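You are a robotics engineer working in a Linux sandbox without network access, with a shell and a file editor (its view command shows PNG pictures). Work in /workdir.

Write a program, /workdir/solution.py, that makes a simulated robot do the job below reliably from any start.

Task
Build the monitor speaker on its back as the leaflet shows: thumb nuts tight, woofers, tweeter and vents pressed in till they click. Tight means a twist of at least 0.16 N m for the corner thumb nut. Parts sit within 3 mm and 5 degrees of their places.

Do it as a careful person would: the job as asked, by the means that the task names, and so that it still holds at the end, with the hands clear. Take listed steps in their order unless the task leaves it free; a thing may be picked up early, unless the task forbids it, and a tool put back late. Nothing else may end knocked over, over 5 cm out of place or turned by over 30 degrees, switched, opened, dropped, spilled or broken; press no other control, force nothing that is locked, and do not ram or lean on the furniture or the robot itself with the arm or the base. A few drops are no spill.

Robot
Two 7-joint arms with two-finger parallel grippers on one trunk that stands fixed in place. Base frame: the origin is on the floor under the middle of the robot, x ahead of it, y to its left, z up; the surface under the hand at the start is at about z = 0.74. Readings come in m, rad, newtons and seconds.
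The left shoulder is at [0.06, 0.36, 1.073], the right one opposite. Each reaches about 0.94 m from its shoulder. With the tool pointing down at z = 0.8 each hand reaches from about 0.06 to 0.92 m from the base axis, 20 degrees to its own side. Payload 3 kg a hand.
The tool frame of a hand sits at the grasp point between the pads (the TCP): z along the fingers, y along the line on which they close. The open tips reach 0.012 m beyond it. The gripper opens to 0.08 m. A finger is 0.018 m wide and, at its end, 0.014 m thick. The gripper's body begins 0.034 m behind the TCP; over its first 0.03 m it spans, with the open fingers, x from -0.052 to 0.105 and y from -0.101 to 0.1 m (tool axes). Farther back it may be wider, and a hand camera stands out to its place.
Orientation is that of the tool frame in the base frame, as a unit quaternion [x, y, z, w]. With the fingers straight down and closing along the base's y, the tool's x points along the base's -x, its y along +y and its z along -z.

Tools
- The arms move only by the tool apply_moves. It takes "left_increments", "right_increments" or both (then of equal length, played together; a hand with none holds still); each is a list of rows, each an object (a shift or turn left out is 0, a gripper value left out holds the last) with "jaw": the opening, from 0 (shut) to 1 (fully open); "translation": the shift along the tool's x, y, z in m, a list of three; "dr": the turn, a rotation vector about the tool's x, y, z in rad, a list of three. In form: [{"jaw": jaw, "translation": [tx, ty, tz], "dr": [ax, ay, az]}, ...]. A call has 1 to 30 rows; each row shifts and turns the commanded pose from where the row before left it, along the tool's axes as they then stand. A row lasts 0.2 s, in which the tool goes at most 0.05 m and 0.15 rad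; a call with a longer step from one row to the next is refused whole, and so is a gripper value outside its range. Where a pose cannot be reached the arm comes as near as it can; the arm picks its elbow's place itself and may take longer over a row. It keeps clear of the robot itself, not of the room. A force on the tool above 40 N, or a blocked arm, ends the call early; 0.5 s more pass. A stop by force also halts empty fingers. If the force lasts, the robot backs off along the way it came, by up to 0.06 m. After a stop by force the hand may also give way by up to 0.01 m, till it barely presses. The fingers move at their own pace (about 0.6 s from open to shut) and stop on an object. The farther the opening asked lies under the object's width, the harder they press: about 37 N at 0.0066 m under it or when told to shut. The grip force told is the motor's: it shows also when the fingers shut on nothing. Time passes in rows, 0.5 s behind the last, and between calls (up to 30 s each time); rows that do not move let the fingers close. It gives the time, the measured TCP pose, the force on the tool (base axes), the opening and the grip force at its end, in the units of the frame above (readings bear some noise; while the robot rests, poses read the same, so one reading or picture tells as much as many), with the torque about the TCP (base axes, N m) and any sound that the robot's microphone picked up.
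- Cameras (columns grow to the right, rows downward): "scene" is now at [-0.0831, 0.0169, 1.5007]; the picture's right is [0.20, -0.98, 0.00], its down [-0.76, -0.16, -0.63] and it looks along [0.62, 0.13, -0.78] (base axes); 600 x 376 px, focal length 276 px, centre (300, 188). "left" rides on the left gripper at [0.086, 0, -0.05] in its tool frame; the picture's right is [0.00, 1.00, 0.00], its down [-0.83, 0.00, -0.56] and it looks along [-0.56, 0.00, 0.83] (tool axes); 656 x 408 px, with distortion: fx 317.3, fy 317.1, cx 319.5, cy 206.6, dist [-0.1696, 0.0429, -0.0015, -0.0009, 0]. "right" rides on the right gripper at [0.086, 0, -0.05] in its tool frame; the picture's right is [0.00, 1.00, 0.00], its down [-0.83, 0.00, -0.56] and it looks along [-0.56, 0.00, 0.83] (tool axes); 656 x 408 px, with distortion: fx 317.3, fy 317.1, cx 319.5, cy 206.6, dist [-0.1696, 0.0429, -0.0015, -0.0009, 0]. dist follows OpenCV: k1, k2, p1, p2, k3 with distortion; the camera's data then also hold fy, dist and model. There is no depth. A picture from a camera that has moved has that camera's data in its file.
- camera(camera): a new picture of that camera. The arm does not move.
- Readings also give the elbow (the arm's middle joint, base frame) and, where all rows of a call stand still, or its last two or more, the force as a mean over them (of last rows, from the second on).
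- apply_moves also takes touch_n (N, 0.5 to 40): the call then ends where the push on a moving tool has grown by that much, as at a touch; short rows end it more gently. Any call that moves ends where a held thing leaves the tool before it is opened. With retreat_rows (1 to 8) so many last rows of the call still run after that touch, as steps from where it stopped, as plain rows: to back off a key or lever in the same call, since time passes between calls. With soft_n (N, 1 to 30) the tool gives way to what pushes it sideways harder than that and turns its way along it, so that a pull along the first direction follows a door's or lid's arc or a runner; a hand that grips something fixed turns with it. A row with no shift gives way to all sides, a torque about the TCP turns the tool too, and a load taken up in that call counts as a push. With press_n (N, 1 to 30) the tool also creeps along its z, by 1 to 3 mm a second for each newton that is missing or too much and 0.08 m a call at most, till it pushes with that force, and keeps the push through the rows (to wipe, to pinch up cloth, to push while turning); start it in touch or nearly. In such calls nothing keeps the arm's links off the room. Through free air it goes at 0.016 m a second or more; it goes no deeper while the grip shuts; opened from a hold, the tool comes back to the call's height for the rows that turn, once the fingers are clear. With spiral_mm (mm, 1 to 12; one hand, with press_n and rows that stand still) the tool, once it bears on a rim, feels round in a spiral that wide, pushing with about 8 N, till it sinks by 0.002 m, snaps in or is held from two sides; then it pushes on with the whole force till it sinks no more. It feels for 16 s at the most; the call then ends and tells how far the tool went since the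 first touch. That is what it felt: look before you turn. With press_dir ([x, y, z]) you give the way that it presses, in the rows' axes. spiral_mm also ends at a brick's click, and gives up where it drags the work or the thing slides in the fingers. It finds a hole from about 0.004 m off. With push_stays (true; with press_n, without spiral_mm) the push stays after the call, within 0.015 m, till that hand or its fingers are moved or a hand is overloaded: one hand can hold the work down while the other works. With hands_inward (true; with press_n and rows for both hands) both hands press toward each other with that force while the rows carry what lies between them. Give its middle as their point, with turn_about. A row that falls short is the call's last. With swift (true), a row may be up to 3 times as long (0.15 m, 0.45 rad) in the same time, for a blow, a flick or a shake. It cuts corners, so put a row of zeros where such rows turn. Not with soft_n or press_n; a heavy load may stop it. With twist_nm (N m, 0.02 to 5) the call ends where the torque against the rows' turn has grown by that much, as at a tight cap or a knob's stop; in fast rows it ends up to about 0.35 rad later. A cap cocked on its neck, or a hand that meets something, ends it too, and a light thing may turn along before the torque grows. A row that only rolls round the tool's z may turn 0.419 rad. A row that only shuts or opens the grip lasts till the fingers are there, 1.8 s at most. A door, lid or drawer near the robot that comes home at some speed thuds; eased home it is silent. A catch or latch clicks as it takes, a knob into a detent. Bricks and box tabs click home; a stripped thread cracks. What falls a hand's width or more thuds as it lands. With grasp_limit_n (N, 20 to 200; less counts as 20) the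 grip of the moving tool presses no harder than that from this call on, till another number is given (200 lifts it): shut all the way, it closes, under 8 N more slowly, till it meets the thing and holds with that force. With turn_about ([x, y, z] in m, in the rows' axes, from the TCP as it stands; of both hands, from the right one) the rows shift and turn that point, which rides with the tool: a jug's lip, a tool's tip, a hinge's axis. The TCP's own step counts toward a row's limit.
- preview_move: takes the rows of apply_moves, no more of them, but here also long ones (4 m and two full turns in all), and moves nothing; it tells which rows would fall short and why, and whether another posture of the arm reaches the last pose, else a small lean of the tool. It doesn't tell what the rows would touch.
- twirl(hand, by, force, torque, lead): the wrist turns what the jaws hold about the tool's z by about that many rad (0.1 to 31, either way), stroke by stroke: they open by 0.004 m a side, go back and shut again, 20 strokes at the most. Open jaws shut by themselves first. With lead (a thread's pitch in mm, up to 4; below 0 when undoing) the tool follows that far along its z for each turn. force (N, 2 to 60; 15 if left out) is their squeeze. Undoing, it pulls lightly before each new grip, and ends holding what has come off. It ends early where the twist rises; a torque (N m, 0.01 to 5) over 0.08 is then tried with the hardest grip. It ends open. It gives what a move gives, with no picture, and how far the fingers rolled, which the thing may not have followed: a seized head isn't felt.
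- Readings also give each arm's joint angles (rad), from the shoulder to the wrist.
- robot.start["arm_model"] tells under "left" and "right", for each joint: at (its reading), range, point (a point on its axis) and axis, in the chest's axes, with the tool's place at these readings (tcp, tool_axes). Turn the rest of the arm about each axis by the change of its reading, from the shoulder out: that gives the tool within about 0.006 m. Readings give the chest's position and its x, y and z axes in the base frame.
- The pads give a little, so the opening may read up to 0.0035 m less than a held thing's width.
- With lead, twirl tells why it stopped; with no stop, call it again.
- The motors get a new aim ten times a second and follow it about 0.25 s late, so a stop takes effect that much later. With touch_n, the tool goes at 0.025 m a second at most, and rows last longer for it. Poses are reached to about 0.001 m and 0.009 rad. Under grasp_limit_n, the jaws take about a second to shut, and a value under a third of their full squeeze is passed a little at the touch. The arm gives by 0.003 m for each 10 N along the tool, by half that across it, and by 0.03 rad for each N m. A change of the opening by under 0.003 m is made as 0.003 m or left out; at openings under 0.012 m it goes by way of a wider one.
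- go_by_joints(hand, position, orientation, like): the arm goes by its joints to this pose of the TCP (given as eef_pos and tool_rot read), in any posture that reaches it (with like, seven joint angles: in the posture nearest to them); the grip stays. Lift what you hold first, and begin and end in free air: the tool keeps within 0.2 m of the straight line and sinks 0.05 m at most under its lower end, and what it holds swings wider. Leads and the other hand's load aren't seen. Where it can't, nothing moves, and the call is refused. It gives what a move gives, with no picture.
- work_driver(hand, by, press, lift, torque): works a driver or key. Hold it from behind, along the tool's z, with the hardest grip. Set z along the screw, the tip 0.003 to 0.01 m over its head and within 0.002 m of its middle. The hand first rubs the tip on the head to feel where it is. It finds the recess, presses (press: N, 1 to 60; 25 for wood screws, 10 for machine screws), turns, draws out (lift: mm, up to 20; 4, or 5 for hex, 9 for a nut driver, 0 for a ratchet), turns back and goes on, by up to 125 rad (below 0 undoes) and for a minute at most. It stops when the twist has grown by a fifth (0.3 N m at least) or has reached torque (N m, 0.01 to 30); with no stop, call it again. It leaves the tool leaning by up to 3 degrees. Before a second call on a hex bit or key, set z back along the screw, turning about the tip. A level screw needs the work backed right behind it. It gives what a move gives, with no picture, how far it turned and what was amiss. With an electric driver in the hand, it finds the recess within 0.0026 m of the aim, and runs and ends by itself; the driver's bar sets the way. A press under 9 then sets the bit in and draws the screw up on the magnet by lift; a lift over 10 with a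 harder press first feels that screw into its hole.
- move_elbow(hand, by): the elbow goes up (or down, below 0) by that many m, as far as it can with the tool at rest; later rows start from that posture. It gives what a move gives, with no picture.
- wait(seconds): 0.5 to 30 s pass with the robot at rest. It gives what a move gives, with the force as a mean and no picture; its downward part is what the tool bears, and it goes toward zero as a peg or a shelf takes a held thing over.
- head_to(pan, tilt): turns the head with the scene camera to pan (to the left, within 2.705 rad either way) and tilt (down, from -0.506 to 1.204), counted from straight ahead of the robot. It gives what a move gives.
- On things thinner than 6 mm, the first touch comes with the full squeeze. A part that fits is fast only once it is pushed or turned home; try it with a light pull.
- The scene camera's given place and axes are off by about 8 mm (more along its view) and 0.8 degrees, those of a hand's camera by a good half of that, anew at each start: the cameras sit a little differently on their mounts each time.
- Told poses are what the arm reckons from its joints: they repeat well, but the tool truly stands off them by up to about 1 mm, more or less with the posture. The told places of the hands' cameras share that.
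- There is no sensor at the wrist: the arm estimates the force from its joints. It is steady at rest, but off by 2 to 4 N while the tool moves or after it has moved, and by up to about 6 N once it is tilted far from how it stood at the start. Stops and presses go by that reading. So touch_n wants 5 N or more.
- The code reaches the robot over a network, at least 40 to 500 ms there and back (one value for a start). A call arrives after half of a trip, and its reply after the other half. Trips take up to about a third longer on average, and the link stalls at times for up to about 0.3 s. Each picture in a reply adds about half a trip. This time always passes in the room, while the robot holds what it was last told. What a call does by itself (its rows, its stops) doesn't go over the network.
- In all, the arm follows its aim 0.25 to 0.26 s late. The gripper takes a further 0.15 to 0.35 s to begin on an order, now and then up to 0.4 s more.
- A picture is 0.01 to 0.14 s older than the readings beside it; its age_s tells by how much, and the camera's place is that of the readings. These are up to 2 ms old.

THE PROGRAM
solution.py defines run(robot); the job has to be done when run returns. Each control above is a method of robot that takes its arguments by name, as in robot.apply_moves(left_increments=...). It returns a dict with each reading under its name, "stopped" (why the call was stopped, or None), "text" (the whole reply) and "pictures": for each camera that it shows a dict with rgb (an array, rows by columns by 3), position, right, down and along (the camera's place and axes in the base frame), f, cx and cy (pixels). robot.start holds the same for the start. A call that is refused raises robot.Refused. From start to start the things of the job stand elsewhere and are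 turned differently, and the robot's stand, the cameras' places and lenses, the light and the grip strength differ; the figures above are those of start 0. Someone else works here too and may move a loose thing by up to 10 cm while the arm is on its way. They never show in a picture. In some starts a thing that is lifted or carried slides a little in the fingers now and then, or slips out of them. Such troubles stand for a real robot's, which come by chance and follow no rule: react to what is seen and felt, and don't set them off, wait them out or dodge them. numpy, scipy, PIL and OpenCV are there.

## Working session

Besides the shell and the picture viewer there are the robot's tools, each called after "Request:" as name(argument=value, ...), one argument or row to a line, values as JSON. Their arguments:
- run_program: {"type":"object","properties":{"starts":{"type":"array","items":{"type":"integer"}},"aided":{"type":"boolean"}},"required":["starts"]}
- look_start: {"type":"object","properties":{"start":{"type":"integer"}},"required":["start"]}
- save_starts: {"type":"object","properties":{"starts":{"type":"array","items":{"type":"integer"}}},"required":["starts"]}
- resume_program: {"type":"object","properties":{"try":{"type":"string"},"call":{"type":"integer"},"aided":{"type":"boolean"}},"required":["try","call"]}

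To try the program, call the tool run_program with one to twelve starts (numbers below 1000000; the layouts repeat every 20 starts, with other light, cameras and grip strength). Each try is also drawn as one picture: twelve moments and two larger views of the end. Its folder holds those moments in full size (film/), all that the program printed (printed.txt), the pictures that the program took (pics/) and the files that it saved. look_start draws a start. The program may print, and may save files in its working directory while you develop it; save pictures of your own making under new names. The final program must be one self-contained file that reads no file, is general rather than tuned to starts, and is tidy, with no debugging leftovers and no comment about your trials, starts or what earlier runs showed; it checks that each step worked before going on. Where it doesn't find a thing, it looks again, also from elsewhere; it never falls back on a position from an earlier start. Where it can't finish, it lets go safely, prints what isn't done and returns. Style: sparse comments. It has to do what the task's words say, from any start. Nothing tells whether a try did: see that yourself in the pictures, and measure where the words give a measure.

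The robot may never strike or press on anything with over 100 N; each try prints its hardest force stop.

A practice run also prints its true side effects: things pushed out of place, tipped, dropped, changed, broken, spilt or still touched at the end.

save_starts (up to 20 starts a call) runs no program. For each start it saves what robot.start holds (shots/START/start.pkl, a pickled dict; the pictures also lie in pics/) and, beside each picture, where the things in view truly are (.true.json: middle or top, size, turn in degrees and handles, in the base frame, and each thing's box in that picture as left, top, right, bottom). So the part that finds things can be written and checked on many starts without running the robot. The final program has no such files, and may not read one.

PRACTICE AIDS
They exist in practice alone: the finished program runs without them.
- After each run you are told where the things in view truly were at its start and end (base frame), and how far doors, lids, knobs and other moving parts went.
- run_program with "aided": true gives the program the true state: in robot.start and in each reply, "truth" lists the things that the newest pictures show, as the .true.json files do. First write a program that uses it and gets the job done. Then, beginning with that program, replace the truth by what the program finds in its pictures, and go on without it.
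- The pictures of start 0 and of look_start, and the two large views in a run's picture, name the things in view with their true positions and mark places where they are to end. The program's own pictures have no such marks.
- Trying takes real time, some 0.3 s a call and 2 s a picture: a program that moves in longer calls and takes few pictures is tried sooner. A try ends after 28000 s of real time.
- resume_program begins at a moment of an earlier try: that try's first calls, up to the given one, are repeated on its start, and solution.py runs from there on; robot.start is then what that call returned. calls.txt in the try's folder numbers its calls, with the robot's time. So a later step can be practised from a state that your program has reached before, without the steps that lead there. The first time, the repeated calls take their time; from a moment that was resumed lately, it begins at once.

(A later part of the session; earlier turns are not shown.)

```bash
cd /workdir; ls; wc -l src/*.py; cat build.sh ed.py; cat src/a_geom.py src/b_vision.py
```

```text
__pycache__
base0.py
build.sh
dbg.py
dev_collect.py
dev_common.py
dev_r.py
dev_x1.py
dev_x2.py
dev_x3.py
dev_x4.py
dev_x5.py
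dev_x6.py
dev_x7.py
dump.py
ed.py
fix0.pkl
lib.py
mont.py
pfit.py
pics
runs
shots
show.py
solution.py
src
start0
t_b1.py
t_c1.py
t_cal.py
t_cal2.py
t_f1.py
t_f2.py
t_fr.py
t_fr2.py
t_h1.py
t_h2.py
t_j1.py
t_j2.py
t_k1.py
t_k2.py
t_l1.py
t_l2.py
t_l3.py
t_m1.py
t_n1.py
t_o1.py
t_p1.py
t_p2.py
t_p3.py
t_reach.py
t_s1.py
t_s2.py
t_s3.py
t_w1.py
v
vis0.py
   89 src/a_geom.py
  362 src/b_vision.py
  355 src/c_parts.py
  126 src/d_find.py
  221 src/e_arm.py
  241 src/f_bench.py
  409 src/g_job.py
 1803 total
#!/bin/sh
cd /workdir; cat src/*.py dev_common.py "$@" > solution.py; python -m py_compile solution.py
def sub(f,a,b):
    s=open(f).read(); assert s.count(a)==1,(f,s.count(a),a); open(f,'w').write(s.replace(a,b))
def between(f,a,b,new):
    s=open(f).read(); i=s.index(a); k=s.index(b,i); open(f,'w').write(s[:i]+new+s[k:])
A,B,C,D,E,F,G=['/workdir/src/'+n+'.py' for n in 'a_geom b_vision c_parts d_find e_arm f_bench g_job'.split()]
"""Builds the monitor speaker on its back, step by step as the leaflet shows."""
from contextlib import contextmanager
from functools import cached_property
from itertools import islice

import cv2
import numpy as np
from scipy.optimize import linear_sum_assignment
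from scipy.spatial.transform import Rotation

DEG = np.pi / 180
MM = 1e-3
UP = np.array([0.0, 0.0, 1.0])
DOWN = np.diag([-1.0, 1.0, -1.0])
TABLE = 0.74


# ---------------------------------------------------------------- geometry

def rot(vector):
    return cv2.Rodrigues(np.asarray(vector, float))[0]


def rotvec(R):
    return Rotation.from_matrix(R).as_rotvec()


def rz(angle):
    return rot([0, 0, angle])


def pose(p=(0, 0, 0), R=None):
    T = np.eye(4)
    T[:3, 3] = p
    if R is not None:
        T[:3, :3] = R
    return T


def flat(x, y, z, yaw=0.0):
    return pose([x, y, z], rz(yaw))


def inv(T):
    return pose(-T[:3, :3].T @ T[:3, 3], T[:3, :3].T)


def apply(T, points):
    return np.asarray(points, float) @ T[:3, :3].T + T[:3, 3]


def nudge(T, step):
    """T shifted and turned along its own axes."""
    return T @ pose(step[:3], rot(step[3:]))


def shifted(T, by):
    return pose(T[:3, 3] + by, T[:3, :3])


def raised(T, height):
    return shifted(T, height * UP)


def offset(a, b):
    """The shift and the turn that lead from pose a to pose b, along a's axes."""
    step = inv(a) @ b
    return np.r_[step[:3, 3], rotvec(step[:3, :3])]


def tilt_of(T):
    return np.arccos(np.clip(abs(T[2, 2]), 0, 1))


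def yaw_of(T):
    return np.arctan2(T[1, 0], T[0, 0])


def wrap(angle, period=2 * np.pi):
    return (angle + period / 2) % period - period / 2


def norm(v):
    return float(np.linalg.norm(v))


def unit(v):
    v = np.asarray(v, float)
    return v / np.maximum(np.linalg.norm(v, axis=-1, keepdims=True), 1e-12)


class Solid:
    """A box, or a cylinder along its z, for sight lines and clearances."""

    def __init__(self, T, half, round=False):
        self.T, self.half, self.round = T, np.asarray(half, float), round

    def moved(self, T):
        return Solid(T @ self.T, self.half, self.round)

    def distance(self, points):
        q = np.abs(apply(inv(self.T), points))
        if self.round:
            q = np.stack([np.hypot(q[..., 0], q[..., 1]), q[..., 2]], -1) - self.half[1:]
        else:
            q = q - self.half
        return np.linalg.norm(np.maximum(q, 0), axis=-1) + np.minimum(q.max(-1), 0)

    def hides(self, points, eye, margin):
        back = inv(self.T)
        p = apply(back, points)
        d = apply(back, eye) - p
        d[np.abs(d) < 1e-9] = 1e-9
        half = self.half + margin
        a, b = (-half - p) / d, (half - p) / d
        enter, leave = np.minimum(a, b), np.maximum(a, b)
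        if self.round:
            dd, pd = (d[:, :2] ** 2).sum(1), (p[:, :2] * d[:, :2]).sum(1)
            root = np.sqrt(np.maximum(pd ** 2 - dd * ((p[:, :2] ** 2).sum(1) - half[0] ** 2), 0))
            enter[:, :2], leave[:, :2] = ((-pd - root) / dd)[:, None], ((-pd + root) / dd)[:, None]
        return np.maximum(enter.max(1), 0) < np.minimum(leave.min(1), 1)

    def surface(self, spacing=0.006):
        axes = [np.linspace(-h, h, int(2 * h / spacing) + 2) for h in self.half]
        p = np.stack(np.meshgrid(*axes), -1).reshape(-1, 3)
        p = p[(np.abs(p) > self.half - 1e-9).any(1)]
        if self.round:
            p[:, :2] *= np.minimum(1, self.half[0] / (np.hypot(p[:, 0], p[:, 1]) + 1e-9))[:, None]
        return apply(self.T, p)


def box(x0, x1, y0, y1, z0, z1):
    """From millimetres, as are all the shapes below."""
    low, high = np.array([x0, y0, z0]) * MM, np.array([x1, y1, z1]) * MM
    return Solid(pose((low + high) / 2), np.abs(high - low) / 2)


def drum(radius, z0, z1, x=0, y=0):
    return Solid(pose(np.array([x, y, (z0 + z1) / 2]) * MM), np.array([radius, radius, (z1 - z0) / 2]) * MM, True)


def fingers(gap):
    g = gap / 2 / MM
    return [part for s in (-1, 1) for part in (
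        box(-9, 9, s * g, s * (g + 14), -8, 12),
        box(-10, 10, s * (g + 7), s * (g + 19), -20, -8),
        box(-11, 11, s * (g + 7), s * (g + 27), -38, -20))]


HAND_BODY = [box(-21, 21, -101, 101, -50, -36), box(-29, 29, -102, 102, -105, -50),
             box(-52, -30, -21, 21, -90, -44), box(66, 105, -13, 13, -72, -34),
             box(28, 70, -6, 6, -100, -60), drum(50, -270, -105)]


# ---------------------------------------------------------------- pictures

class View:
    """A picture with its camera's corrected pose and the solids that block its sight."""

    def __init__(self, picture, lens_fix=None, tool=None, gap=None, white=None):
        u, _, vt = np.linalg.svd(np.array([picture['right'], picture['down'], picture['along']]).T)
        self.told = pose(picture['position'], u @ vt)
        self.T = self.told if lens_fix is None else self.told @ lens_fix
        self.focal = np.array([picture['f'], picture.get('fy', picture['f'])])
        self.centre = np.array([picture['cx'], picture['cy']])
        self.dist = np.array(picture.get('dist', np.zeros(5)))
        self.rgb = picture['rgb'].astype(np.float32)
        self.size = np.array(self.rgb.shape[1::-1])
        self.tool = tool
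        self.blockers = [] if tool is None else [s.moved(tool) for s in fingers(gap)]
        self.carried = []
        self.white = self.table_colour() if white is None else white

    @property
    def eye(self):
        return self.T[:3, 3]

    def image(self, blur=0.0):
        """Colours relative to the table's, which is 1, 1, 1."""
        rgb = cv2.GaussianBlur(self.rgb, (0, 0), blur) if blur > 0.3 else self.rgb
        return rgb / self.white.astype(np.float32)

    def grain(self, p):
        """The pixels that count as one at the point p: more than one where it is near."""
        return np.clip(0.5 * MM * self.focal[0] / norm(p - self.eye), 1, 2.5)

    def project(self, points, T=None):
        T = self.T if T is None else T
        q = (np.asarray(points, float) - T[:3, 3]) @ T[:3, :3]
        z = np.maximum(q[..., 2], 1e-3)
        x, y = q[..., 0] / z, q[..., 1] / z
        r2 = np.minimum(x * x + y * y, 4)
        k1, k2, p1, p2, k3 = self.dist
        g = 1 + r2 * (k1 + r2 * (k2 + r2 * k3))
        return self.centre + self.focal * np.stack([
            x * g + 2 * p1 * x * y + p2 * (r2 + 2 * x * x),
            y * g + p1 * (r2 + 2 * y * y) + 2 * p2 * x * y], -1)

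    def inside(self, uv, border=3):
        return ((uv >= border) & (uv <= self.size - 1 - border)).all(-1)

    def sees(self, points, solids=()):
        seen = self.inside(self.project(points))
        for solid in [*self.blockers, *solids]:
            seen[seen] = ~solid.hides(points[seen], self.eye, 1.5 * MM)
        return seen

    def table_colour(self):
        x, y = np.meshgrid(np.arange(0.36, 0.72, 0.01), np.arange(-0.42, 0.42, 0.01))
        points = np.c_[x.ravel(), y.ravel(), np.full(x.size, TABLE)]
        points = points[self.sees(points)]
        colours = sample(self.rgb, self.project(points)[:, None])[:, 0] if len(points) > 50 \
            else self.rgb[::8, ::8].reshape(-1, 3)
        white = np.median(colours, 0)
        for width in (0.3, 0.2, 0.15, 0.15):
            d = np.log((colours + 1) / (white + 1))
            weight = np.exp(-(d.mean(1) / width) ** 2 - (np.ptp(d, axis=1) / (width / 2)) ** 2) + 1e-9
            white = weight @ colours / weight.sum()
        return np.maximum(white, 5)


def sample(image, uv, how=cv2.INTER_LINEAR):
    uv = np.asarray(uv, np.float32)
    grid = uv.reshape(-1, uv.shape[-2], 2)
    parts = [cv2.remap(image, g[..., 0], g[..., 1], how, borderMode=cv2.BORDER_REPLICATE)
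             for g in np.split(grid, range(30000, len(grid), 30000))]
    return np.concatenate(parts).reshape(uv.shape[:-1] + image.shape[2:])


# An edge is a row of point, tangent, outward direction and the change of colour outward.
DARK = np.ones(3) / 3
LIGHT = -DARK
ANY = np.zeros(3)


def edge_rows(points, tangents, outward, colour):
    columns = np.broadcast_arrays(np.asarray(points) * MM, tangents, outward, colour)
    return np.hstack(columns).astype(float)


def ring(radius, z, colour, x=0, y=0, n=32):
    a = (np.arange(n) + 0.5) * 2 * np.pi / n
    out = np.c_[np.cos(a), np.sin(a), 0 * a]
    return edge_rows([x, y, z] + radius * out, np.cross(UP, out), out, colour)


def segment(a, b, outward, colour, spacing=4, least=2):
    a, b = np.array(a, float), np.array(b, float)
    n = max(least, int(norm(b - a) / spacing))
    t = (np.arange(n)[:, None] + 1) / (n + 1)
    return edge_rows(a + t * (b - a), unit(b - a), unit(outward), colour)


def drum_edges(solid, eye, colour, crease=None, n=32):
    """The outline of a cylinder seen from the eye, and its near rim if crease is given."""
    centre, (radius, _, half) = solid.T[:3, 3] / MM, solid.half / MM
    e = eye / MM - centre
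    rows = []
    for s in (-1, 1):
        rim = ring(radius, centre[2] + s * half, colour, *centre[:2], n=n)
        wall_seen, face_seen = rim[:, 6:8] @ e[:2] > radius, s * e[2] > half
        if crease is not None and face_seen:
            rows.append(np.c_[rim[wall_seen, :9], np.tile(crease, (wall_seen.sum(), 1))])
        rim[:, 8] = 0 if face_seen else s
        rim[:, 6:8] *= face_seen
        rows.append(rim[wall_seen != face_seen])
        if norm(e[:2]) > 1.5 * radius:
            a = np.arctan2(e[1], e[0]) + s * np.arccos(radius / norm(e[:2]))
            out = np.array([np.cos(a), np.sin(a), 0])
            foot = centre + radius * out
            rows.append(segment(foot - half * UP, foot + half * UP, out, colour, 6 * radius / n))
    return np.vstack(rows)


def box_edges(solid, eye, colour, crease=None, spacing=4, rounding=0, least=2):
    """The outline of a box seen from the eye, and its inner edges if crease is given."""
    centre, half = solid.T[:3, 3] / MM, solid.half / MM - rounding
    e, axes = eye / MM - centre, np.eye(3)
    rows = [np.zeros((0, 12))]
    for i, j, k in ((0, 1, 2), (1, 2, 0), (2, 0, 1)):
        for a in (-1, 1):
            for b in (-1, 1):
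                first, second = a * e[j] > half[j] + rounding, b * e[k] > half[k] + rounding
                kind = colour if first != second else crease if first else None
                if kind is None:
                    continue
                middle, along = a * half[j] * axes[j] + b * half[k] * axes[k], half[i] * axes[i]
                out = b * axes[k] if first else a * axes[j]
                bulge = unit(a * axes[j] + b * axes[k])
                if first != second:
                    across = unit(np.cross(axes[i], e - middle))
                    bulge = across * np.sign(across @ out)
                middle = centre + middle + rounding * bulge
                rows.append(segment(middle - along, middle + along, out, kind, spacing, least))
    return np.vstack(rows)


def placed_edges(view, part, T, solids):
    """The part's edges that the view can see, with their places and outward normals in it."""
    eye = apply(inv(T), view.eye)
    edges = part.edges(eye)
    for solid in part.solids:
        edges = edges[~solid.hides(edges[:, :3], eye, -0.6 * MM)]
    edges = edges[view.sees(apply(T, edges[:, :3]), solids)]
    uv, along, out = (view.project(apply(T, edges[:, :3] + 1e-4 * d))
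                      for d in (0, edges[:, 3:6], edges[:, 6:9]))
    normal = unit(along - uv)[:, ::-1] * [1, -1]
    normal *= np.sign(((out - uv) * normal).sum(1))[:, None]
    return edges, uv, normal


def contrast(change, colour):
    either = np.sqrt((change ** 2).mean(-1))
    return np.where(colour.any(-1), (change * colour).sum(-1), either)


def find_edges(image, edges, uv, normal, reach):
    """Offsets along the normals to the nearest strong edges, and which of them are clear."""
    s = np.arange(-reach - 1.5, reach + 1.51, 0.5)
    line = uv[:, None] + s[:, None] * normal[:, None]
    along = normal[:, None, ::-1] * [1, -1]
    profile = sum(sample(image, line + k * along, cv2.INTER_CUBIC) for k in (-1.2, 0, 1.2)) / 3
    slope = contrast(profile[:, 2:] - profile[:, :-2], edges[:, None, 9:])
    a, b, c, s = slope[:, :-2], slope[:, 1:-1], slope[:, 2:], s[2:-2]
    merit = np.where((b >= a) & (b >= c), np.sqrt(np.maximum(b, 0)) * np.exp(-0.5 * (s / reach) ** 2), 0)
    pick = np.arange(len(uv)), merit.argmax(1)
    a, b, c = a[pick], b[pick], c[pick]
    shift = s[pick[1]] + 0.25 * (a - c) / np.minimum(a - 2 * b + c, -1e-6)
    return shift, (merit[pick] > 0) & (b > 0.025)


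def solve(residuals, x, scale, prior, rounds=4):
    """Robust least squares, with the given spread about zero for each unknown."""
    for _ in range(rounds):
        r = residuals(x)
        J = np.array([residuals(x + 1e-6 * e) - r for e in np.eye(len(x))]).T / 1e-6
        w = 1 / (scale ** 2 + r ** 2)
        information = J.T @ (J * w[:, None]) + np.diag(prior ** -2.0)
        x = x - np.linalg.solve(information, J.T @ (w * r) + x / prior ** 2)
    return x


class Fit:
    """A pose, with the share and the count of the part's visible edge points that agree with it."""

    def __init__(self, T, share=0.0, count=0, marks=None):
        self.T, self.share, self.count, self.marks = T, share, count, marks

    def shows(self, part, strictness=1.0):
        return self.share >= strictness * part.least and self.count >= 12


ON_TABLE = (20, 20, 0, 0, 0, 20)
FREE = (20, 20, 20, 20, 20, 20)


def fit(view, part, T, freedom=ON_TABLE, solids=(), about=None):
    """Settles the part's edges on those of the picture.

    The freedom is in mm and degrees, along the base's axes or those of the pose named by about."""
    about = pose(T[:3, 3]) if about is None else about
    prior = np.array(freedom) * np.repeat([MM, DEG], 3)
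    basis, prior = np.eye(6)[prior > 0], prior[prior > 0]
    local, grain = inv(about) @ T, view.grain(T[:3, 3])
    x, image = np.zeros(len(prior)), view.image(0.8 * (grain - 1) ** 0.5)

    def at(x):
        return nudge(about, x @ basis) @ local

    def residuals(x):
        return ((view.project(apply(at(x), points)) - marks) * across).sum(1) / grain

    for reach in (4, 2.5, 1.5):
        edges, uv, normal = placed_edges(view, part, at(x), solids)
        if len(edges) < 8:
            return Fit(T)
        shift, clear = find_edges(image, edges, uv, grain * normal, reach)
        points, marks, across = edges[clear, :3], (uv + grain * shift[:, None] * normal)[clear], normal[clear]
        if len(points) < 8:
            return Fit(T)
        x = solve(residuals, x, 0.25 * reach, prior)
    count = int((np.abs(residuals(x)) < 0.8).sum())
    return Fit(at(x), count / len(edges), count, (view, points, marks, across))


def search(view, part, guesses, shifts, solids=()):
    """The best match of the part's edges among the guessed poses, each tried at all the shifts."""
    grain = view.grain(guesses[0][:3, 3])
    best, image = (-1.0, guesses[0]), view.image(0.8 * (grain - 1) ** 0.5)
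    for T in guesses:
        edges, uv, normal = placed_edges(view, part, T, solids)
        if len(edges) < 8:
            continue
        keep = np.linspace(0, len(edges) - 1, min(len(edges), 160)).astype(int)
        edges, normal = edges[keep], 1.3 * grain * normal[keep]
        uv = view.project(apply(T, edges[:, :3]) + shifts[:, None])
        change = sample(image, uv + normal) - sample(image, uv - normal)
        score = (np.tanh(contrast(change, edges[:, 9:]) / 0.2) * view.inside(uv)).sum(1) / (len(edges) + 10)
        if score.max() > best[0]:
            best = score.max(), shifted(T, shifts[score.argmax()])
    return best[1]


def lattice(radius, step, first=(1, 0, 0), second=(0, 1, 0)):
    a, b = np.meshgrid(*[np.arange(-radius, radius + step / 2, step)] * 2)
    keep = np.hypot(a, b) <= radius * 1.05
    return np.outer(a[keep], first) + np.outer(b[keep], second)


def locate(view, part, T, radius=0.008, turn=0.0, freedom=ON_TABLE, solids=()):
    """Finds a part that stands within the radius and the turn of the pose T."""
    step = max(1.5 * norm(view.eye - T[:3, 3]) / view.focal[0], 0.7 * MM, radius / 12)
    n = int(turn * part.radius / step / 1.3)
    guesses = [pose(T[:3, 3], rz(a) @ T[:3, :3]) for a in np.arange(-n, n + 1) * turn / max(n, 1)]
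    return fit(view, part, search(view, part, guesses, lattice(radius, step), solids), freedom, solids)


def locate_held(view, part, T, tool, freedom, solids=()):
    """Finds a part in the fingers. It counts as having slid from T only where that fits clearly better."""
    best = fit(view, part, T, freedom, solids, tool)
    for slide, pivot in ((4 * MM, 6 * DEG), (12 * MM, 24 * DEG)):
        if best.share < 0.75:
            step = max(1.5 * norm(view.eye - tool[:3, 3]) / view.focal[0], 0.7 * MM, slide / 10)
            n = int(pivot * part.radius / step / 1.5)
            turns = np.arange(-n, n + 1) * pivot / max(n, 1)
            guesses = [nudge(tool, [0, 0, 0, 0, a, 0]) @ inv(tool) @ T for a in turns]
            guess = search(view, part, guesses, lattice(slide, step, tool[:3, 0], tool[:3, 2]), solids)
            found = fit(view, part, guess, freedom, solids, tool)
            if found.share > best.share + 0.1 and found.count > best.count:
                best = found
    return best


def calibrate(fits):
    """A hand camera's true place on its mount, from fits of one resting flat part."""
    start = fits[0].T
    start = flat(*start[:2, 3], BAFFLE_REST, yaw_of(start))

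    def residuals(x):
        T = nudge(start, [*x[6:9], 0, 0, x[9]])
        return np.concatenate([((v.project(apply(T, p), nudge(v.told, x[:6])) - uv) * n).sum(1)
                               for v, p, uv, n in (f.marks for f in fits)])

    x = np.zeros(10)
    prior = np.array([6 * MM] * 3 + [0.6 * DEG] * 3 + [0.05, 0.05, 0.05 * MM, 0.2])
    for scale in (8, 2, 1):
        x = solve(residuals, x, scale, prior, 5)
    errors = np.abs(residuals(x))
    ends = np.cumsum([len(f.marks[1]) for f in fits])[:-1]
    worst = max(np.median(e) for e in np.split(errors, ends))
    return nudge(np.eye(4), x[:6]), nudge(start, [*x[6:9], 0, 0, x[9]]), worst
```

```bash
cd /workdir; cat src/c_parts.py src/d_find.py
```

```text
# ---------------------------------------------------------------- parts

CORNERS = [(a, b) for a in (-1, 1) for b in (-1, 1)]
BAFFLE_REST = TABLE + 23 * MM
FLOOR, POST_TOP, STUD_TOP, FACE = 14, 84, 105, 93
GREEN = np.array([1, -0.4, 0.3])
YELLOW = np.array([-0.8, -0.2, 0.3])
ORANGE = np.array([-1, 0, 0.5])


def spot(x=0, y=0, z=0, yaw=0):
    """A pose from millimetres and degrees."""
    return flat(x * MM, y * MM, z * MM, yaw * DEG)


class Grip:
    """Where the tool sits on a part, how wide the part is there, how wide the fingers come, and how poor it is."""

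    def __init__(self, T, width, opening, cost=0):
        self.T, self.width, self.opening, self.cost = T, width * MM, opening * MM, cost

    def at(self, T):
        return Grip(T, self.width / MM, self.opening / MM, self.cost)


def from_above(width, opening, z, yaws=range(0, 360, 15), x=0, frame=np.eye(4), cost=0):
    return [Grip(frame @ spot(x, 0, z, yaw) @ pose(R=DOWN), width, opening, cost) for yaw in yaws]


def top_edges(solid, eye, colour, crease, spacing):
    edges = box_edges(solid, eye, colour, crease, spacing)
    return edges[edges[:, 2] > solid.T[2, 3] + solid.half[2] - 1e-5]


def beyond(x, y, half_x, half_y):
    return np.maximum(np.abs(x) - half_x, np.abs(y) - half_y)


def between(value, low, high):
    return (low <= value) & (value <= high)


class Part:
    """Sizes are in mm about the middle of the part's underside.

    Its signs pair regions, seen from above at its level, with the tints that they have or lack.
    It meets its seat when it is rim above it, and is swayed (mm, mm, degrees) to find the way in.
    Its spare grips only serve to move it out of a tight place."""
    rest, turns, least = spot(), range(0, 180, 10), 0.7
    symmetry, hover, spare = (0, 180), 45, []
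    soft = False
    in_hand = (4, 1, 4, 1, 6, 2)

    @property
    def body(self):
        return self.solids

    @cached_property
    def points(self):
        return np.vstack([solid.surface() for solid in self.body])

    def as_held(self, grip, gap):
        return self

    def let_go(self, grip):
        """How far over its seat the part may be when the fingers open, the best first."""
        return [0.0]


class Round(Part):
    turns, symmetry = [0], range(0, 360, 15)
    in_hand = (4, 0.5, 4, 1, 6, 0)
    sway = (1, 1, 0)


class Frame(Part):
    name, radius, least = 'speaker frame', 0.13, 0.48
    base = box(-114.7, 114.7, -59.7, 59.7, 0, FLOOR)
    posts = [piece for a, b in CORNERS for piece in (
        box(a * 99.5, a * 108.5, b * 44.4, b * 54.5, FLOOR, POST_TOP),
        box(a * 94.4, a * 100.5, b * 39.3, b * 45.4, FLOOR, POST_TOP),
        box(a * 94.4, a * 99, b * 52.7, b * 54.5, FLOOR, POST_TOP),
        box(a * 107.7, a * 109.5, b * 39.3, b * 44, FLOOR, POST_TOP))]
    studs = [drum(2.85, POST_TOP, STUD_TOP - 0.5, 104 * a, 49 * b) for a, b in CORNERS]
    pins = [drum(2.4, FLOOR, 21.4, 17 * a, 28 * a) for a in (-1, 1)]
    ridges = [ridge for a, b in CORNERS for ridge in (
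        box(63 * a - 17.7, 63 * a + 17.7, 31.6 * b - 1.95, 31.6 * b + 1.95, FLOOR, 18),
        box(63 * a + 28 * b - 1.95, 63 * a + 28 * b + 1.95, -17.7, 17.7, FLOOR, 18))]
    solids = posts + studs
    body = [base] + studs + [box(a * 94, a * 110, b * 39, b * 55, FLOOR, POST_TOP) for a, b in CORNERS]
    level, turns = FLOOR, range(0, 180, 5)

    def signs(self, x, y):
        out = beyond(x, y, 115, 60)
        return [(out < -20, 'slate', True), (between(out, -12, 0), 'slate', True),
                (between(out, 2, 14), 'slate', False)]

    def edges(self, eye):
        return np.vstack([box_edges(self.base, eye, DARK, spacing=6)]
                         + [box_edges(ridge, eye, DARK, spacing=8) for ridge in self.ridges]
                         + [drum_edges(pin, eye, LIGHT, n=12) for pin in self.pins]
                         + [drum_edges(stud, eye, ANY, n=10) for stud in self.studs]
                         + [top_edges(post, eye, ANY, ANY, 3) for post in self.posts]
                         + [box_edges(post, eye, ANY, spacing=7) for post in self.posts])


class Crossover(Part):
    name, radius, level = 'crossover board', 0.045, 2
    solids = [box(-25, 25, -36, 36, 0, 1.5), drum(11.4, 0, 20.3), drum(13.4, 18.3, 20.3),
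              drum(4.8, 0, 11.8, -13, 26), drum(4.8, 0, 11.8, 13, -26)]
    grips = from_above(26, 44, 22, (90, 270)) + from_above(26, 44, 25, (0, 180))
    spare = from_above(26, 44, 25, cost=1)
    rim, sway = 7.5, (0.9, 0.9, 1)

    def signs(self, x, y):
        out, r = beyond(x, y, 25, 36), np.hypot(x, y)
        return [((out < 0) & (r > 18), 'green', True), (r < 10, 'green', False),
                (between(out, 2, 10), 'green', False)]

    def edges(self, eye):
        coil = ring(13.4, 20.3, np.array([-0.5, 1, 0]))
        return np.vstack([box_edges(self.solids[0], eye, GREEN, spacing=3), coil[coil[:, 6:8] @ eye[:2] < 0]]
                         + [ring(2.75, 1.5, -GREEN, 17 * a, 28 * a, 12) for a in (-1, 1)]
                         + [drum_edges(cap, eye, YELLOW, n=12) for cap in self.solids[3:]])


class Pad(Part):
    name, radius, level, least = 'damping pad', 0.037, 28, 0.6
    grips = [grip for z, cost in ((19, 0), (24, 2)) for grip in
             from_above(48, 68, z, (90, 270), cost=cost) + from_above(56, 76, z, (0, 180), cost=cost)]
    spare = [grip for a in (-12, 12, -24, 24) for grip in
             from_above(52, 76, 26, (90 + a, 270 + a), cost=abs(a) / 12)
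             + from_above(60, 80, 26, (a, 180 + a), cost=abs(a) / 12)]
    soft, in_hand = True, (3, 0.3, 2, 0.3, 4, 0.5)

    def __init__(self, x=24, y=28):
        self.block = box(-x, x, -y, y, 0, 30)
        self.solids = [box(2 - x, x - 2, 2 - y, y - 2, 2, 28)]

    @property
    def body(self):
        return [self.block]

    def as_held(self, grip, gap):
        half = gap / 2 / MM
        return Pad(x=half) if abs(grip.T[0, 1]) > 0.7 else Pad(y=half)

    def signs(self, x, y):
        out = beyond(x, y, 24, 28)
        return [(out < -10, 'felt', True), (between(out, -8, 0), 'felt', True),
                (between(out, 2, 10), 'felt', False), (between(out, 12, 22), 'felt', False)]

    def edges(self, eye):
        return box_edges(self.block, eye, ANY, spacing=3, rounding=4)


class Board(Part):
    grips, hover = from_above(6, 24, 65, (0, 180)), 115
    rim, sway, in_hand = 70, (0.4, 1.2, 0.3), (8, 0.2, 8, 0.1, 8, 0.1)

    def __init__(self, name, half):
        self.name, self.radius = name, half * MM
        self.solids = [box(-half, half, -3, 3, 0, 70)]

    def let_go(self, grip):
        return np.arange(0, 40, 6) * MM

    def edges(self, eye):
        return box_edges(self.solids[0], eye, ANY, ANY, 3, 1)


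class Rack(Part):
    """With the boards that stand in its slots."""
    name, radius, level, turns, least = 'board rack', 0.12, 26, range(0, 180, 5), 0.5
    slots = [spot(0, 45, 8), spot(0, 0, 8), spot(-58, -45, 8), spot(58, -45, 8)]
    body = [box(-105, 105, -59.5, 59.5, 0, 26)]

    def __init__(self, boards):
        self.solids = ([box(-105, 105, -59.5, 59.5, 0, 8)]
                       + [box(-105, 105, y + 3.8 * s, y + 11.4 * s, 8, 25.5) for y in (-45, 0, 45) for s in (-1, 1)]
                       + [board.solids[0].moved(slot) for board, slot in boards])

    def signs(self, x, y):
        out = beyond(x, y, 105, 60)
        return [(out < -20, 'wood', True), (between(out, -12, 0), 'wood', True),
                (between(out, 4, 30), 'wood', False)]

    def edges(self, eye):
        return np.vstack([box_edges(solid, eye, ANY, ANY, 8) for solid in self.solids])


class Leaflet(Part):
    """It leans back from its front edge."""
    name, radius, level, turns = 'leaflet', 0.22, 0, range(-4, 5)
    solids = [box(-4, 2, -218, 218, 0, 310).moved(pose(R=rot([0, 26 * DEG, 0]))), box(0, 250, -250, 250, 0, 2)]

    def signs(self, x, y):
        return [(beyond(x, y, 2, 208) < 0, 'step', True), (beyond(x - 50, y, 35, 200) < 0, 'print', True),
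                (beyond(x, np.abs(y) - 230, 2, 16) < 0, 'step', False)]


class Baffle(Part):
    """Its origin is in its face. It is held by the web between two of its holes."""
    name, radius, level, turns, rest = 'front baffle', 0.13, 23, range(0, 180, 5), spot(z=23)
    solids = [box(-115, 115, -60, 60, -9, 0)]
    grips, hover = from_above(26, 36, 3, (90, 270), 25.5) + from_above(26, 36, 3, (90, 270), -25.5), 110
    rim, sway, in_hand = 21, (1, 1, 0.3), (4, 2, 4, 2, 6, 4)

    def signs(self, x, y):
        out, r = beyond(x, y, 115, 60), np.hypot(np.abs(x) - 62, y)
        return [((out < 0) & (r > 30) & (np.abs(x) > 20), 'cream', True), (r < 25, 'cream', False),
                (between(out, 2, 12), 'cream', False)]

    def edges(self, eye):
        return np.vstack([box_edges(self.solids[0], eye, LIGHT, spacing=8), ring(17.05, 0, DARK)]
                         + [ring(3.55, 0, DARK, 104 * a, 49 * b, 12) for a, b in CORNERS]
                         + [ring(27.05, 0, DARK, x=62 * s, n=48) for s in (-1, 1)]
                         + [ring(11.57, 0, DARK, y=36 * s, n=24) for s in (-1, 1)])


class Nut(Round):
    name, radius, level, least = 'thumb nut', 0.012, 13.5, 0.62
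    solids = [drum(11, 0, 13.2)]
    grips = from_above(22, 38, 15.5)
    rim, start, top = 10.5, 4.5, 13.2

    def signs(self, x, y):
        r = np.hypot(x, y)
        return [(r < 2.5, 'pit', True), (between(r, 5, 9), 'steel', True), (between(r, 18, 24), 'bare', True)]

    def edges(self, eye):
        rim = drum_edges(self.solids[0], eye, ANY, ANY)
        return np.vstack([rim[rim[:, 2] > 13 * MM], ring(3.25, 12.9, DARK, n=16)])


class Plug(Round):
    """It is set into its hole, and then pushed home on its flange by fingertips so far apart."""

    def let_go(self, grip):
        return [(self.rim + 13.5) * MM - grip.T[2, 3]]


class Tweeter(Plug):
    name, radius, level = 'tweeter', 0.018, 23
    solids = [drum(17.8, 16.2, 22.9), drum(13.5, 0, 16.2)]
    grips = from_above(35.5, 52, 25)
    rim, top, apart = 16.2, 23, 22

    def signs(self, x, y):
        r = np.hypot(x, y)
        return [(between(r, 11, 17), 'black', True), (between(r, 20, 28), 'black', False)]

    def edges(self, eye):
        return drum_edges(self.solids[0], eye, DARK, n=40)


class Woofer(Plug):
    name, radius, level = 'woofer', 0.03, 36
    solids = [drum(29, 29.7, 36), drum(18, 0, 29.7)]
    grips = from_above(58, 76, 38)
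    rim, top, apart = 29.7, 37.5, 48

    def signs(self, x, y):
        r = np.hypot(x, y)
        return [(between(r, 8, 19), 'wood', True), (between(r, 22, 28), 'black', True)]

    def edges(self, eye):
        return np.vstack([drum_edges(drum(29, 29.7, 37), eye, DARK, n=48), ring(20.63, 36.1, ORANGE, n=48)])


class Vent(Plug):
    name, radius = 'bass vent', 0.02
    solids = [drum(12.1, 30, 37.7), drum(8.2, 0, 30)]
    grips = from_above(24, 42, 39)
    rim, top, apart = 30, 38, 10

    def edges(self, eye):
        tube = drum_edges(self.solids[1], eye, DARK, n=24)
        edges = np.vstack([tube[tube[:, 2] < 29.9 * MM], drum_edges(self.solids[0], eye, DARK)])
        behind = edges[:, :3] + 3 * (edges[:, :3] - eye)
        return edges[~np.any([solid.hides(behind, eye, -0.8 * MM) for solid in self.solids], 0)]


class LyingVent(Vent):
    """It is taken by its tube, such that the flange stays free for the other hand."""
    level, turns = 12, range(0, 360, 15)
    rest = pose([0, 0, 11 * MM], rot([0, 82.5 * DEG, 0])) @ spot(z=-19)
    grips = from_above(16, 34, 14.5, [0], -11, inv(rest))
    spare = from_above(44, 58, 14.5, range(0, 360, 90), 0, inv(rest), 0.5) + from_above(44, 58, 14.5, frame=inv(rest), cost=1.5)
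    in_hand = (3, 0.5, 3, 0, 5, 2)

    def signs(self, x, y):
        out = np.minimum(beyond(x, y, 19, 8), beyond(x - 15, y, 4, 12))
        return [(out < 0, 'black', True), (between(out, 2, 6), 'black', False),
                (between(out, 8, 14), 'black', False)]


LEAFLET, FRAME, CROSSOVER, PAD, BAFFLE = Leaflet(), Frame(), Crossover(), Pad(), Baffle()
LONG_BOARD, SHORT_BOARD = Board('long side board', 98), Board('short side board', 43.5)
NUT, TWEETER, VENT, LYING_VENT, WOOFER = Nut(), Tweeter(), Vent(), LyingVent(), Woofer()


class Seat:
    """A part's place on the frame."""

    def __init__(self, part, *place):
        self.part, self.T = part, spot(*place)


STEPS = [[Seat(CROSSOVER, 0, 0, FLOOR)],
         [Seat(PAD, 63 * s, 0, FLOOR) for s in (-1, 1)],
         [Seat(LONG_BOARD, 0, 49 * s, FLOOR) for s in (-1, 1)],
         [Seat(SHORT_BOARD, 104 * s, 0, FLOOR, 90) for s in (-1, 1)],
         [Seat(BAFFLE, 0, 0, FACE)],
         [Seat(NUT, 104 * a, 49 * b, FACE) for a, b in CORNERS],
         [Seat(TWEETER, 0, 0, FACE - TWEETER.rim)],
         [Seat(VENT, 0, 36 * s, FACE - VENT.rim) for s in (-1, 1)],
         [Seat(WOOFER, 62 * s, 0, FACE - WOOFER.rim) for s in (-1, 1)]]
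SEATS = [seat for step in STEPS for seat in step]


class Speaker(Part):
    """The frame with the seats filled so far. Once the baffle is on, it is known by that."""
    name, radius, turns = FRAME.name, FRAME.radius, FRAME.turns

    def __init__(self, filled=()):
        self.filled = list(filled)
        self.closed = any(seat.part is BAFFLE for seat in filled)
        self.added = [solid.moved(seat.T) for seat in filled for solid in seat.part.solids]
        self.solids = FRAME.solids + self.added
        self.level, self.least = (FACE, 0.6) if self.closed else (FLOOR, FRAME.least)

    @property
    def body(self):
        return FRAME.body + self.added

    def signs(self, x, y):
        if self.closed:
            return BAFFLE.signs(x, y)
        if not self.filled:
            return FRAME.signs(x, y)
        floor = (beyond(x, y, 115, 60) < 0) & (beyond(np.abs(x) - 63, y, 28, 32) > 0)
        return [CROSSOVER.signs(x, y)[0], (floor, 'bare', False), FRAME.signs(x, y)[2]]

    def edges(self, eye):
        if not self.closed:
            return FRAME.edges(eye)
        edges = BAFFLE.edges(eye - FACE * MM * UP)
        edges[:, 2] += FACE * MM
        for solid in self.added:
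            if solid.round:
                edges = edges[solid.distance(edges[:, :3]) > 1.5 * MM]
        return edges


# ---------------------------------------------------------------- finding things

def ramp(value, zero, one):
    return np.clip((value - zero) / (one - zero), 0, 1)


class Thing:
    """A part and where it is. A board also has its slot in the rack."""

    def __init__(self, part, T, slot=None):
        self.part, self.T, self.slot = part, T, slot

    @property
    def p(self):
        return self.T[:3, 3]

    @property
    def body(self):
        return [solid.moved(self.T) for solid in self.part.body]

    @property
    def solids(self):
        return [solid.moved(self.T) for solid in self.part.solids]


class Plan:
    """Pictures merged into maps of the table from above, without what the solids cover."""
    CELL = 2 * MM

    def __init__(self, views, solids=(), middle=(0.6, 0), half=(0.4, 0.62)):
        self.views, self.solids = views, list(solids)
        self.X, self.Y = np.meshgrid(*[m + np.arange(-h, h, self.CELL) for m, h in zip(middle, half)], indexing='ij')
        self.masks = [self.unblocked(view) for view in views]

    def unblocked(self, view):
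        mask = np.ones(view.rgb.shape[:2], np.uint8)
        for solid in view.blockers + view.carried + self.solids:
            points = Solid(solid.T, solid.half + 3 * MM, solid.round).surface(0.015)
            uv = view.project(points[(points - view.eye) @ view.T[:3, 2] > 0.02])
            if len(uv) > 2:
                cv2.fillConvexPoly(mask, cv2.convexHull(np.round(uv).astype(np.int32)), 0)
        return mask

    def tints(self, level):
        """Which cells are seen at that height, and how far each of them has each tint."""
        points = np.dstack([self.X, self.Y, np.full(self.X.shape, TABLE + level * MM)])
        total, weights = np.zeros(points.shape), np.zeros(self.X.shape)
        for view, mask in zip(self.views, self.masks):
            uv = view.project(points)
            seen = view.inside(uv) & (sample(mask, uv, cv2.INTER_NEAREST) > 0)
            weight = seen / ((points - view.eye) ** 2).sum(-1) ** 5
            total += sample(view.image(0.7), uv) * weight[..., None]
            weights += weight
        seen = weights > 0
        total[~seen], weights[~seen] = 1, 1
        r, g, b = np.log(np.maximum(total / weights[..., None], 0.02)).astype(np.float32).transpose(2, 0, 1)
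        light, warm, green = (r + g + b) / 3, r - b, g - (r + b) / 2
        grey = ramp(np.abs(warm), 0.4, 0.2) * ramp(green, 0.25, 0.12)
        paper = cv2.blur(light + 2 * np.clip(warm, -0.2, 0.2), (5, 1))
        detail = cv2.blur(np.abs(light - cv2.GaussianBlur(light, (0, 0), 3)), (9, 9))
        return seen, {
            'step': ramp(np.roll(paper, -2, 0) - np.roll(paper, 2, 0), 0.02, 0.15),
            'print': ramp(detail, 0.015, 0.05),
            'slate': grey * ramp(light, -0.25, -0.45),
            'black': grey * ramp(light, -0.45, -0.75),
            'steel': grey * ramp(light, -0.6, -0.3) * ramp(warm, 0.15, 0.05),
            'bare': ramp(np.abs(warm), 0.2, 0.1) * ramp(np.abs(green), 0.2, 0.1)
            * ramp(light, -0.7, -0.5) * ramp(light, 0.45, 0.3),
            'pit': ramp(cv2.GaussianBlur(light, (0, 0), 2) - light, 0.03, 0.3),
            'felt': ramp(warm, 0.02, 0.09) * ramp(warm, 0.4, 0.3) * ramp(light, -0.25, -0.05),
            'cream': ramp(warm, 0.04, 0.12) * ramp(warm, 0.5, 0.35) * ramp(light, -0.05, 0.15),
            'wood': ramp(warm, 0.1, 0.3) * ramp(green, 0.35, 0.2) * np.maximum(ramp(light, 0.1, -0.1), warm > 0.5),
            'green': ramp(green, 0.12, 0.28)}

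    def matches(self, part, count):
        """The scores and poses at which the maps look most like the part, the best first."""
        seen, tints = self.tints(part.level)
        n = int((part.radius + 0.035) / self.CELL)
        a, b = np.mgrid[-n:n + 1, -n:n + 1] * self.CELL / MM
        best, best_turn = np.zeros(self.X.shape), np.zeros(self.X.shape)
        for turn in np.array(part.turns) * DEG:
            c, s, score = np.cos(turn), np.sin(turn), 1
            for region, tint, has in part.signs(c * a + s * b, c * b - s * a):
                found = np.where(seen, tints[tint] if has else 1 - tints[tint], 0.3 if has else 0.85)
                score = score * cv2.filter2D(found.astype(np.float32), -1, region / np.float32(region.sum()))
            best_turn[score > best] = turn
            best = np.maximum(best, score)
        matches, least = [], max(0.2, 0.45 * best.max())
        while len(matches) < count and best.max() > least:
            i = np.unravel_index(best.argmax(), best.shape)
            matches.append((best[i], flat(self.X[i], self.Y[i], TABLE, best_turn[i]) @ part.rest))
            best[np.hypot(self.X - self.X[i], self.Y - self.Y[i]) < max(0.025, part.radius / 2)] = 0
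        return matches

    def find(self, part, count=1):
        """The poses at which both the part's colours and its edges agree with the pictures."""
        found = []
        for score, T in self.matches(part, count + 2):
            halves = (0, 180) if isinstance(part, Rack) else (0,)
            best = max((self.confirm(part, T @ spot(yaw=a)) for a in halves), key=lambda f: f.share)
            if best.shows(part) and best.share * score ** 0.5 > 0.85 * part.least:
                found.append((best.share * score ** 0.5, best.T))
        poses = []
        for _, T in sorted(found, key=lambda f: -f[0]):
            if all(norm(T[:3, 3] - other[:3, 3]) > part.radius for other in poses):
                poses.append(T)
        return poses[:count]

    def confirm(self, part, T):
        def sight(view):
            return len(placed_edges(view, part, T, self.solids)[0]) / norm(view.eye - T[:3, 3]) ** 1.5

        views = sorted(self.views, key=sight, reverse=True)[:2]
        turn = 1.2 * (part.turns[1] - part.turns[0]) * DEG if len(part.turns) > 1 else 0
        return max((locate(view, part, T, 0.005 + 0.12 * part.radius, turn, solids=self.solids) for view in views),
                   key=lambda f: f.share * f.count / (f.count + 15))

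    def clutter(self):
        """Points on the tops of unknown things, and points of the table with the free room round each."""
        seen, tints = self.tints(12)
        other = cv2.morphologyEx((tints['bare'] < 0.5).astype(np.uint8), cv2.MORPH_OPEN, np.ones((3, 3))) > 0
        room = cv2.distanceTransform((seen & ~other).astype(np.uint8), cv2.DIST_L2, 5) * self.CELL
        tops = np.dstack([self.X, self.Y, np.full(self.X.shape, TABLE + 30 * MM)])
        return tops[::2, ::2][other[::2, ::2]], np.dstack([self.X, self.Y, room])[::10, ::10].reshape(-1, 3)
```

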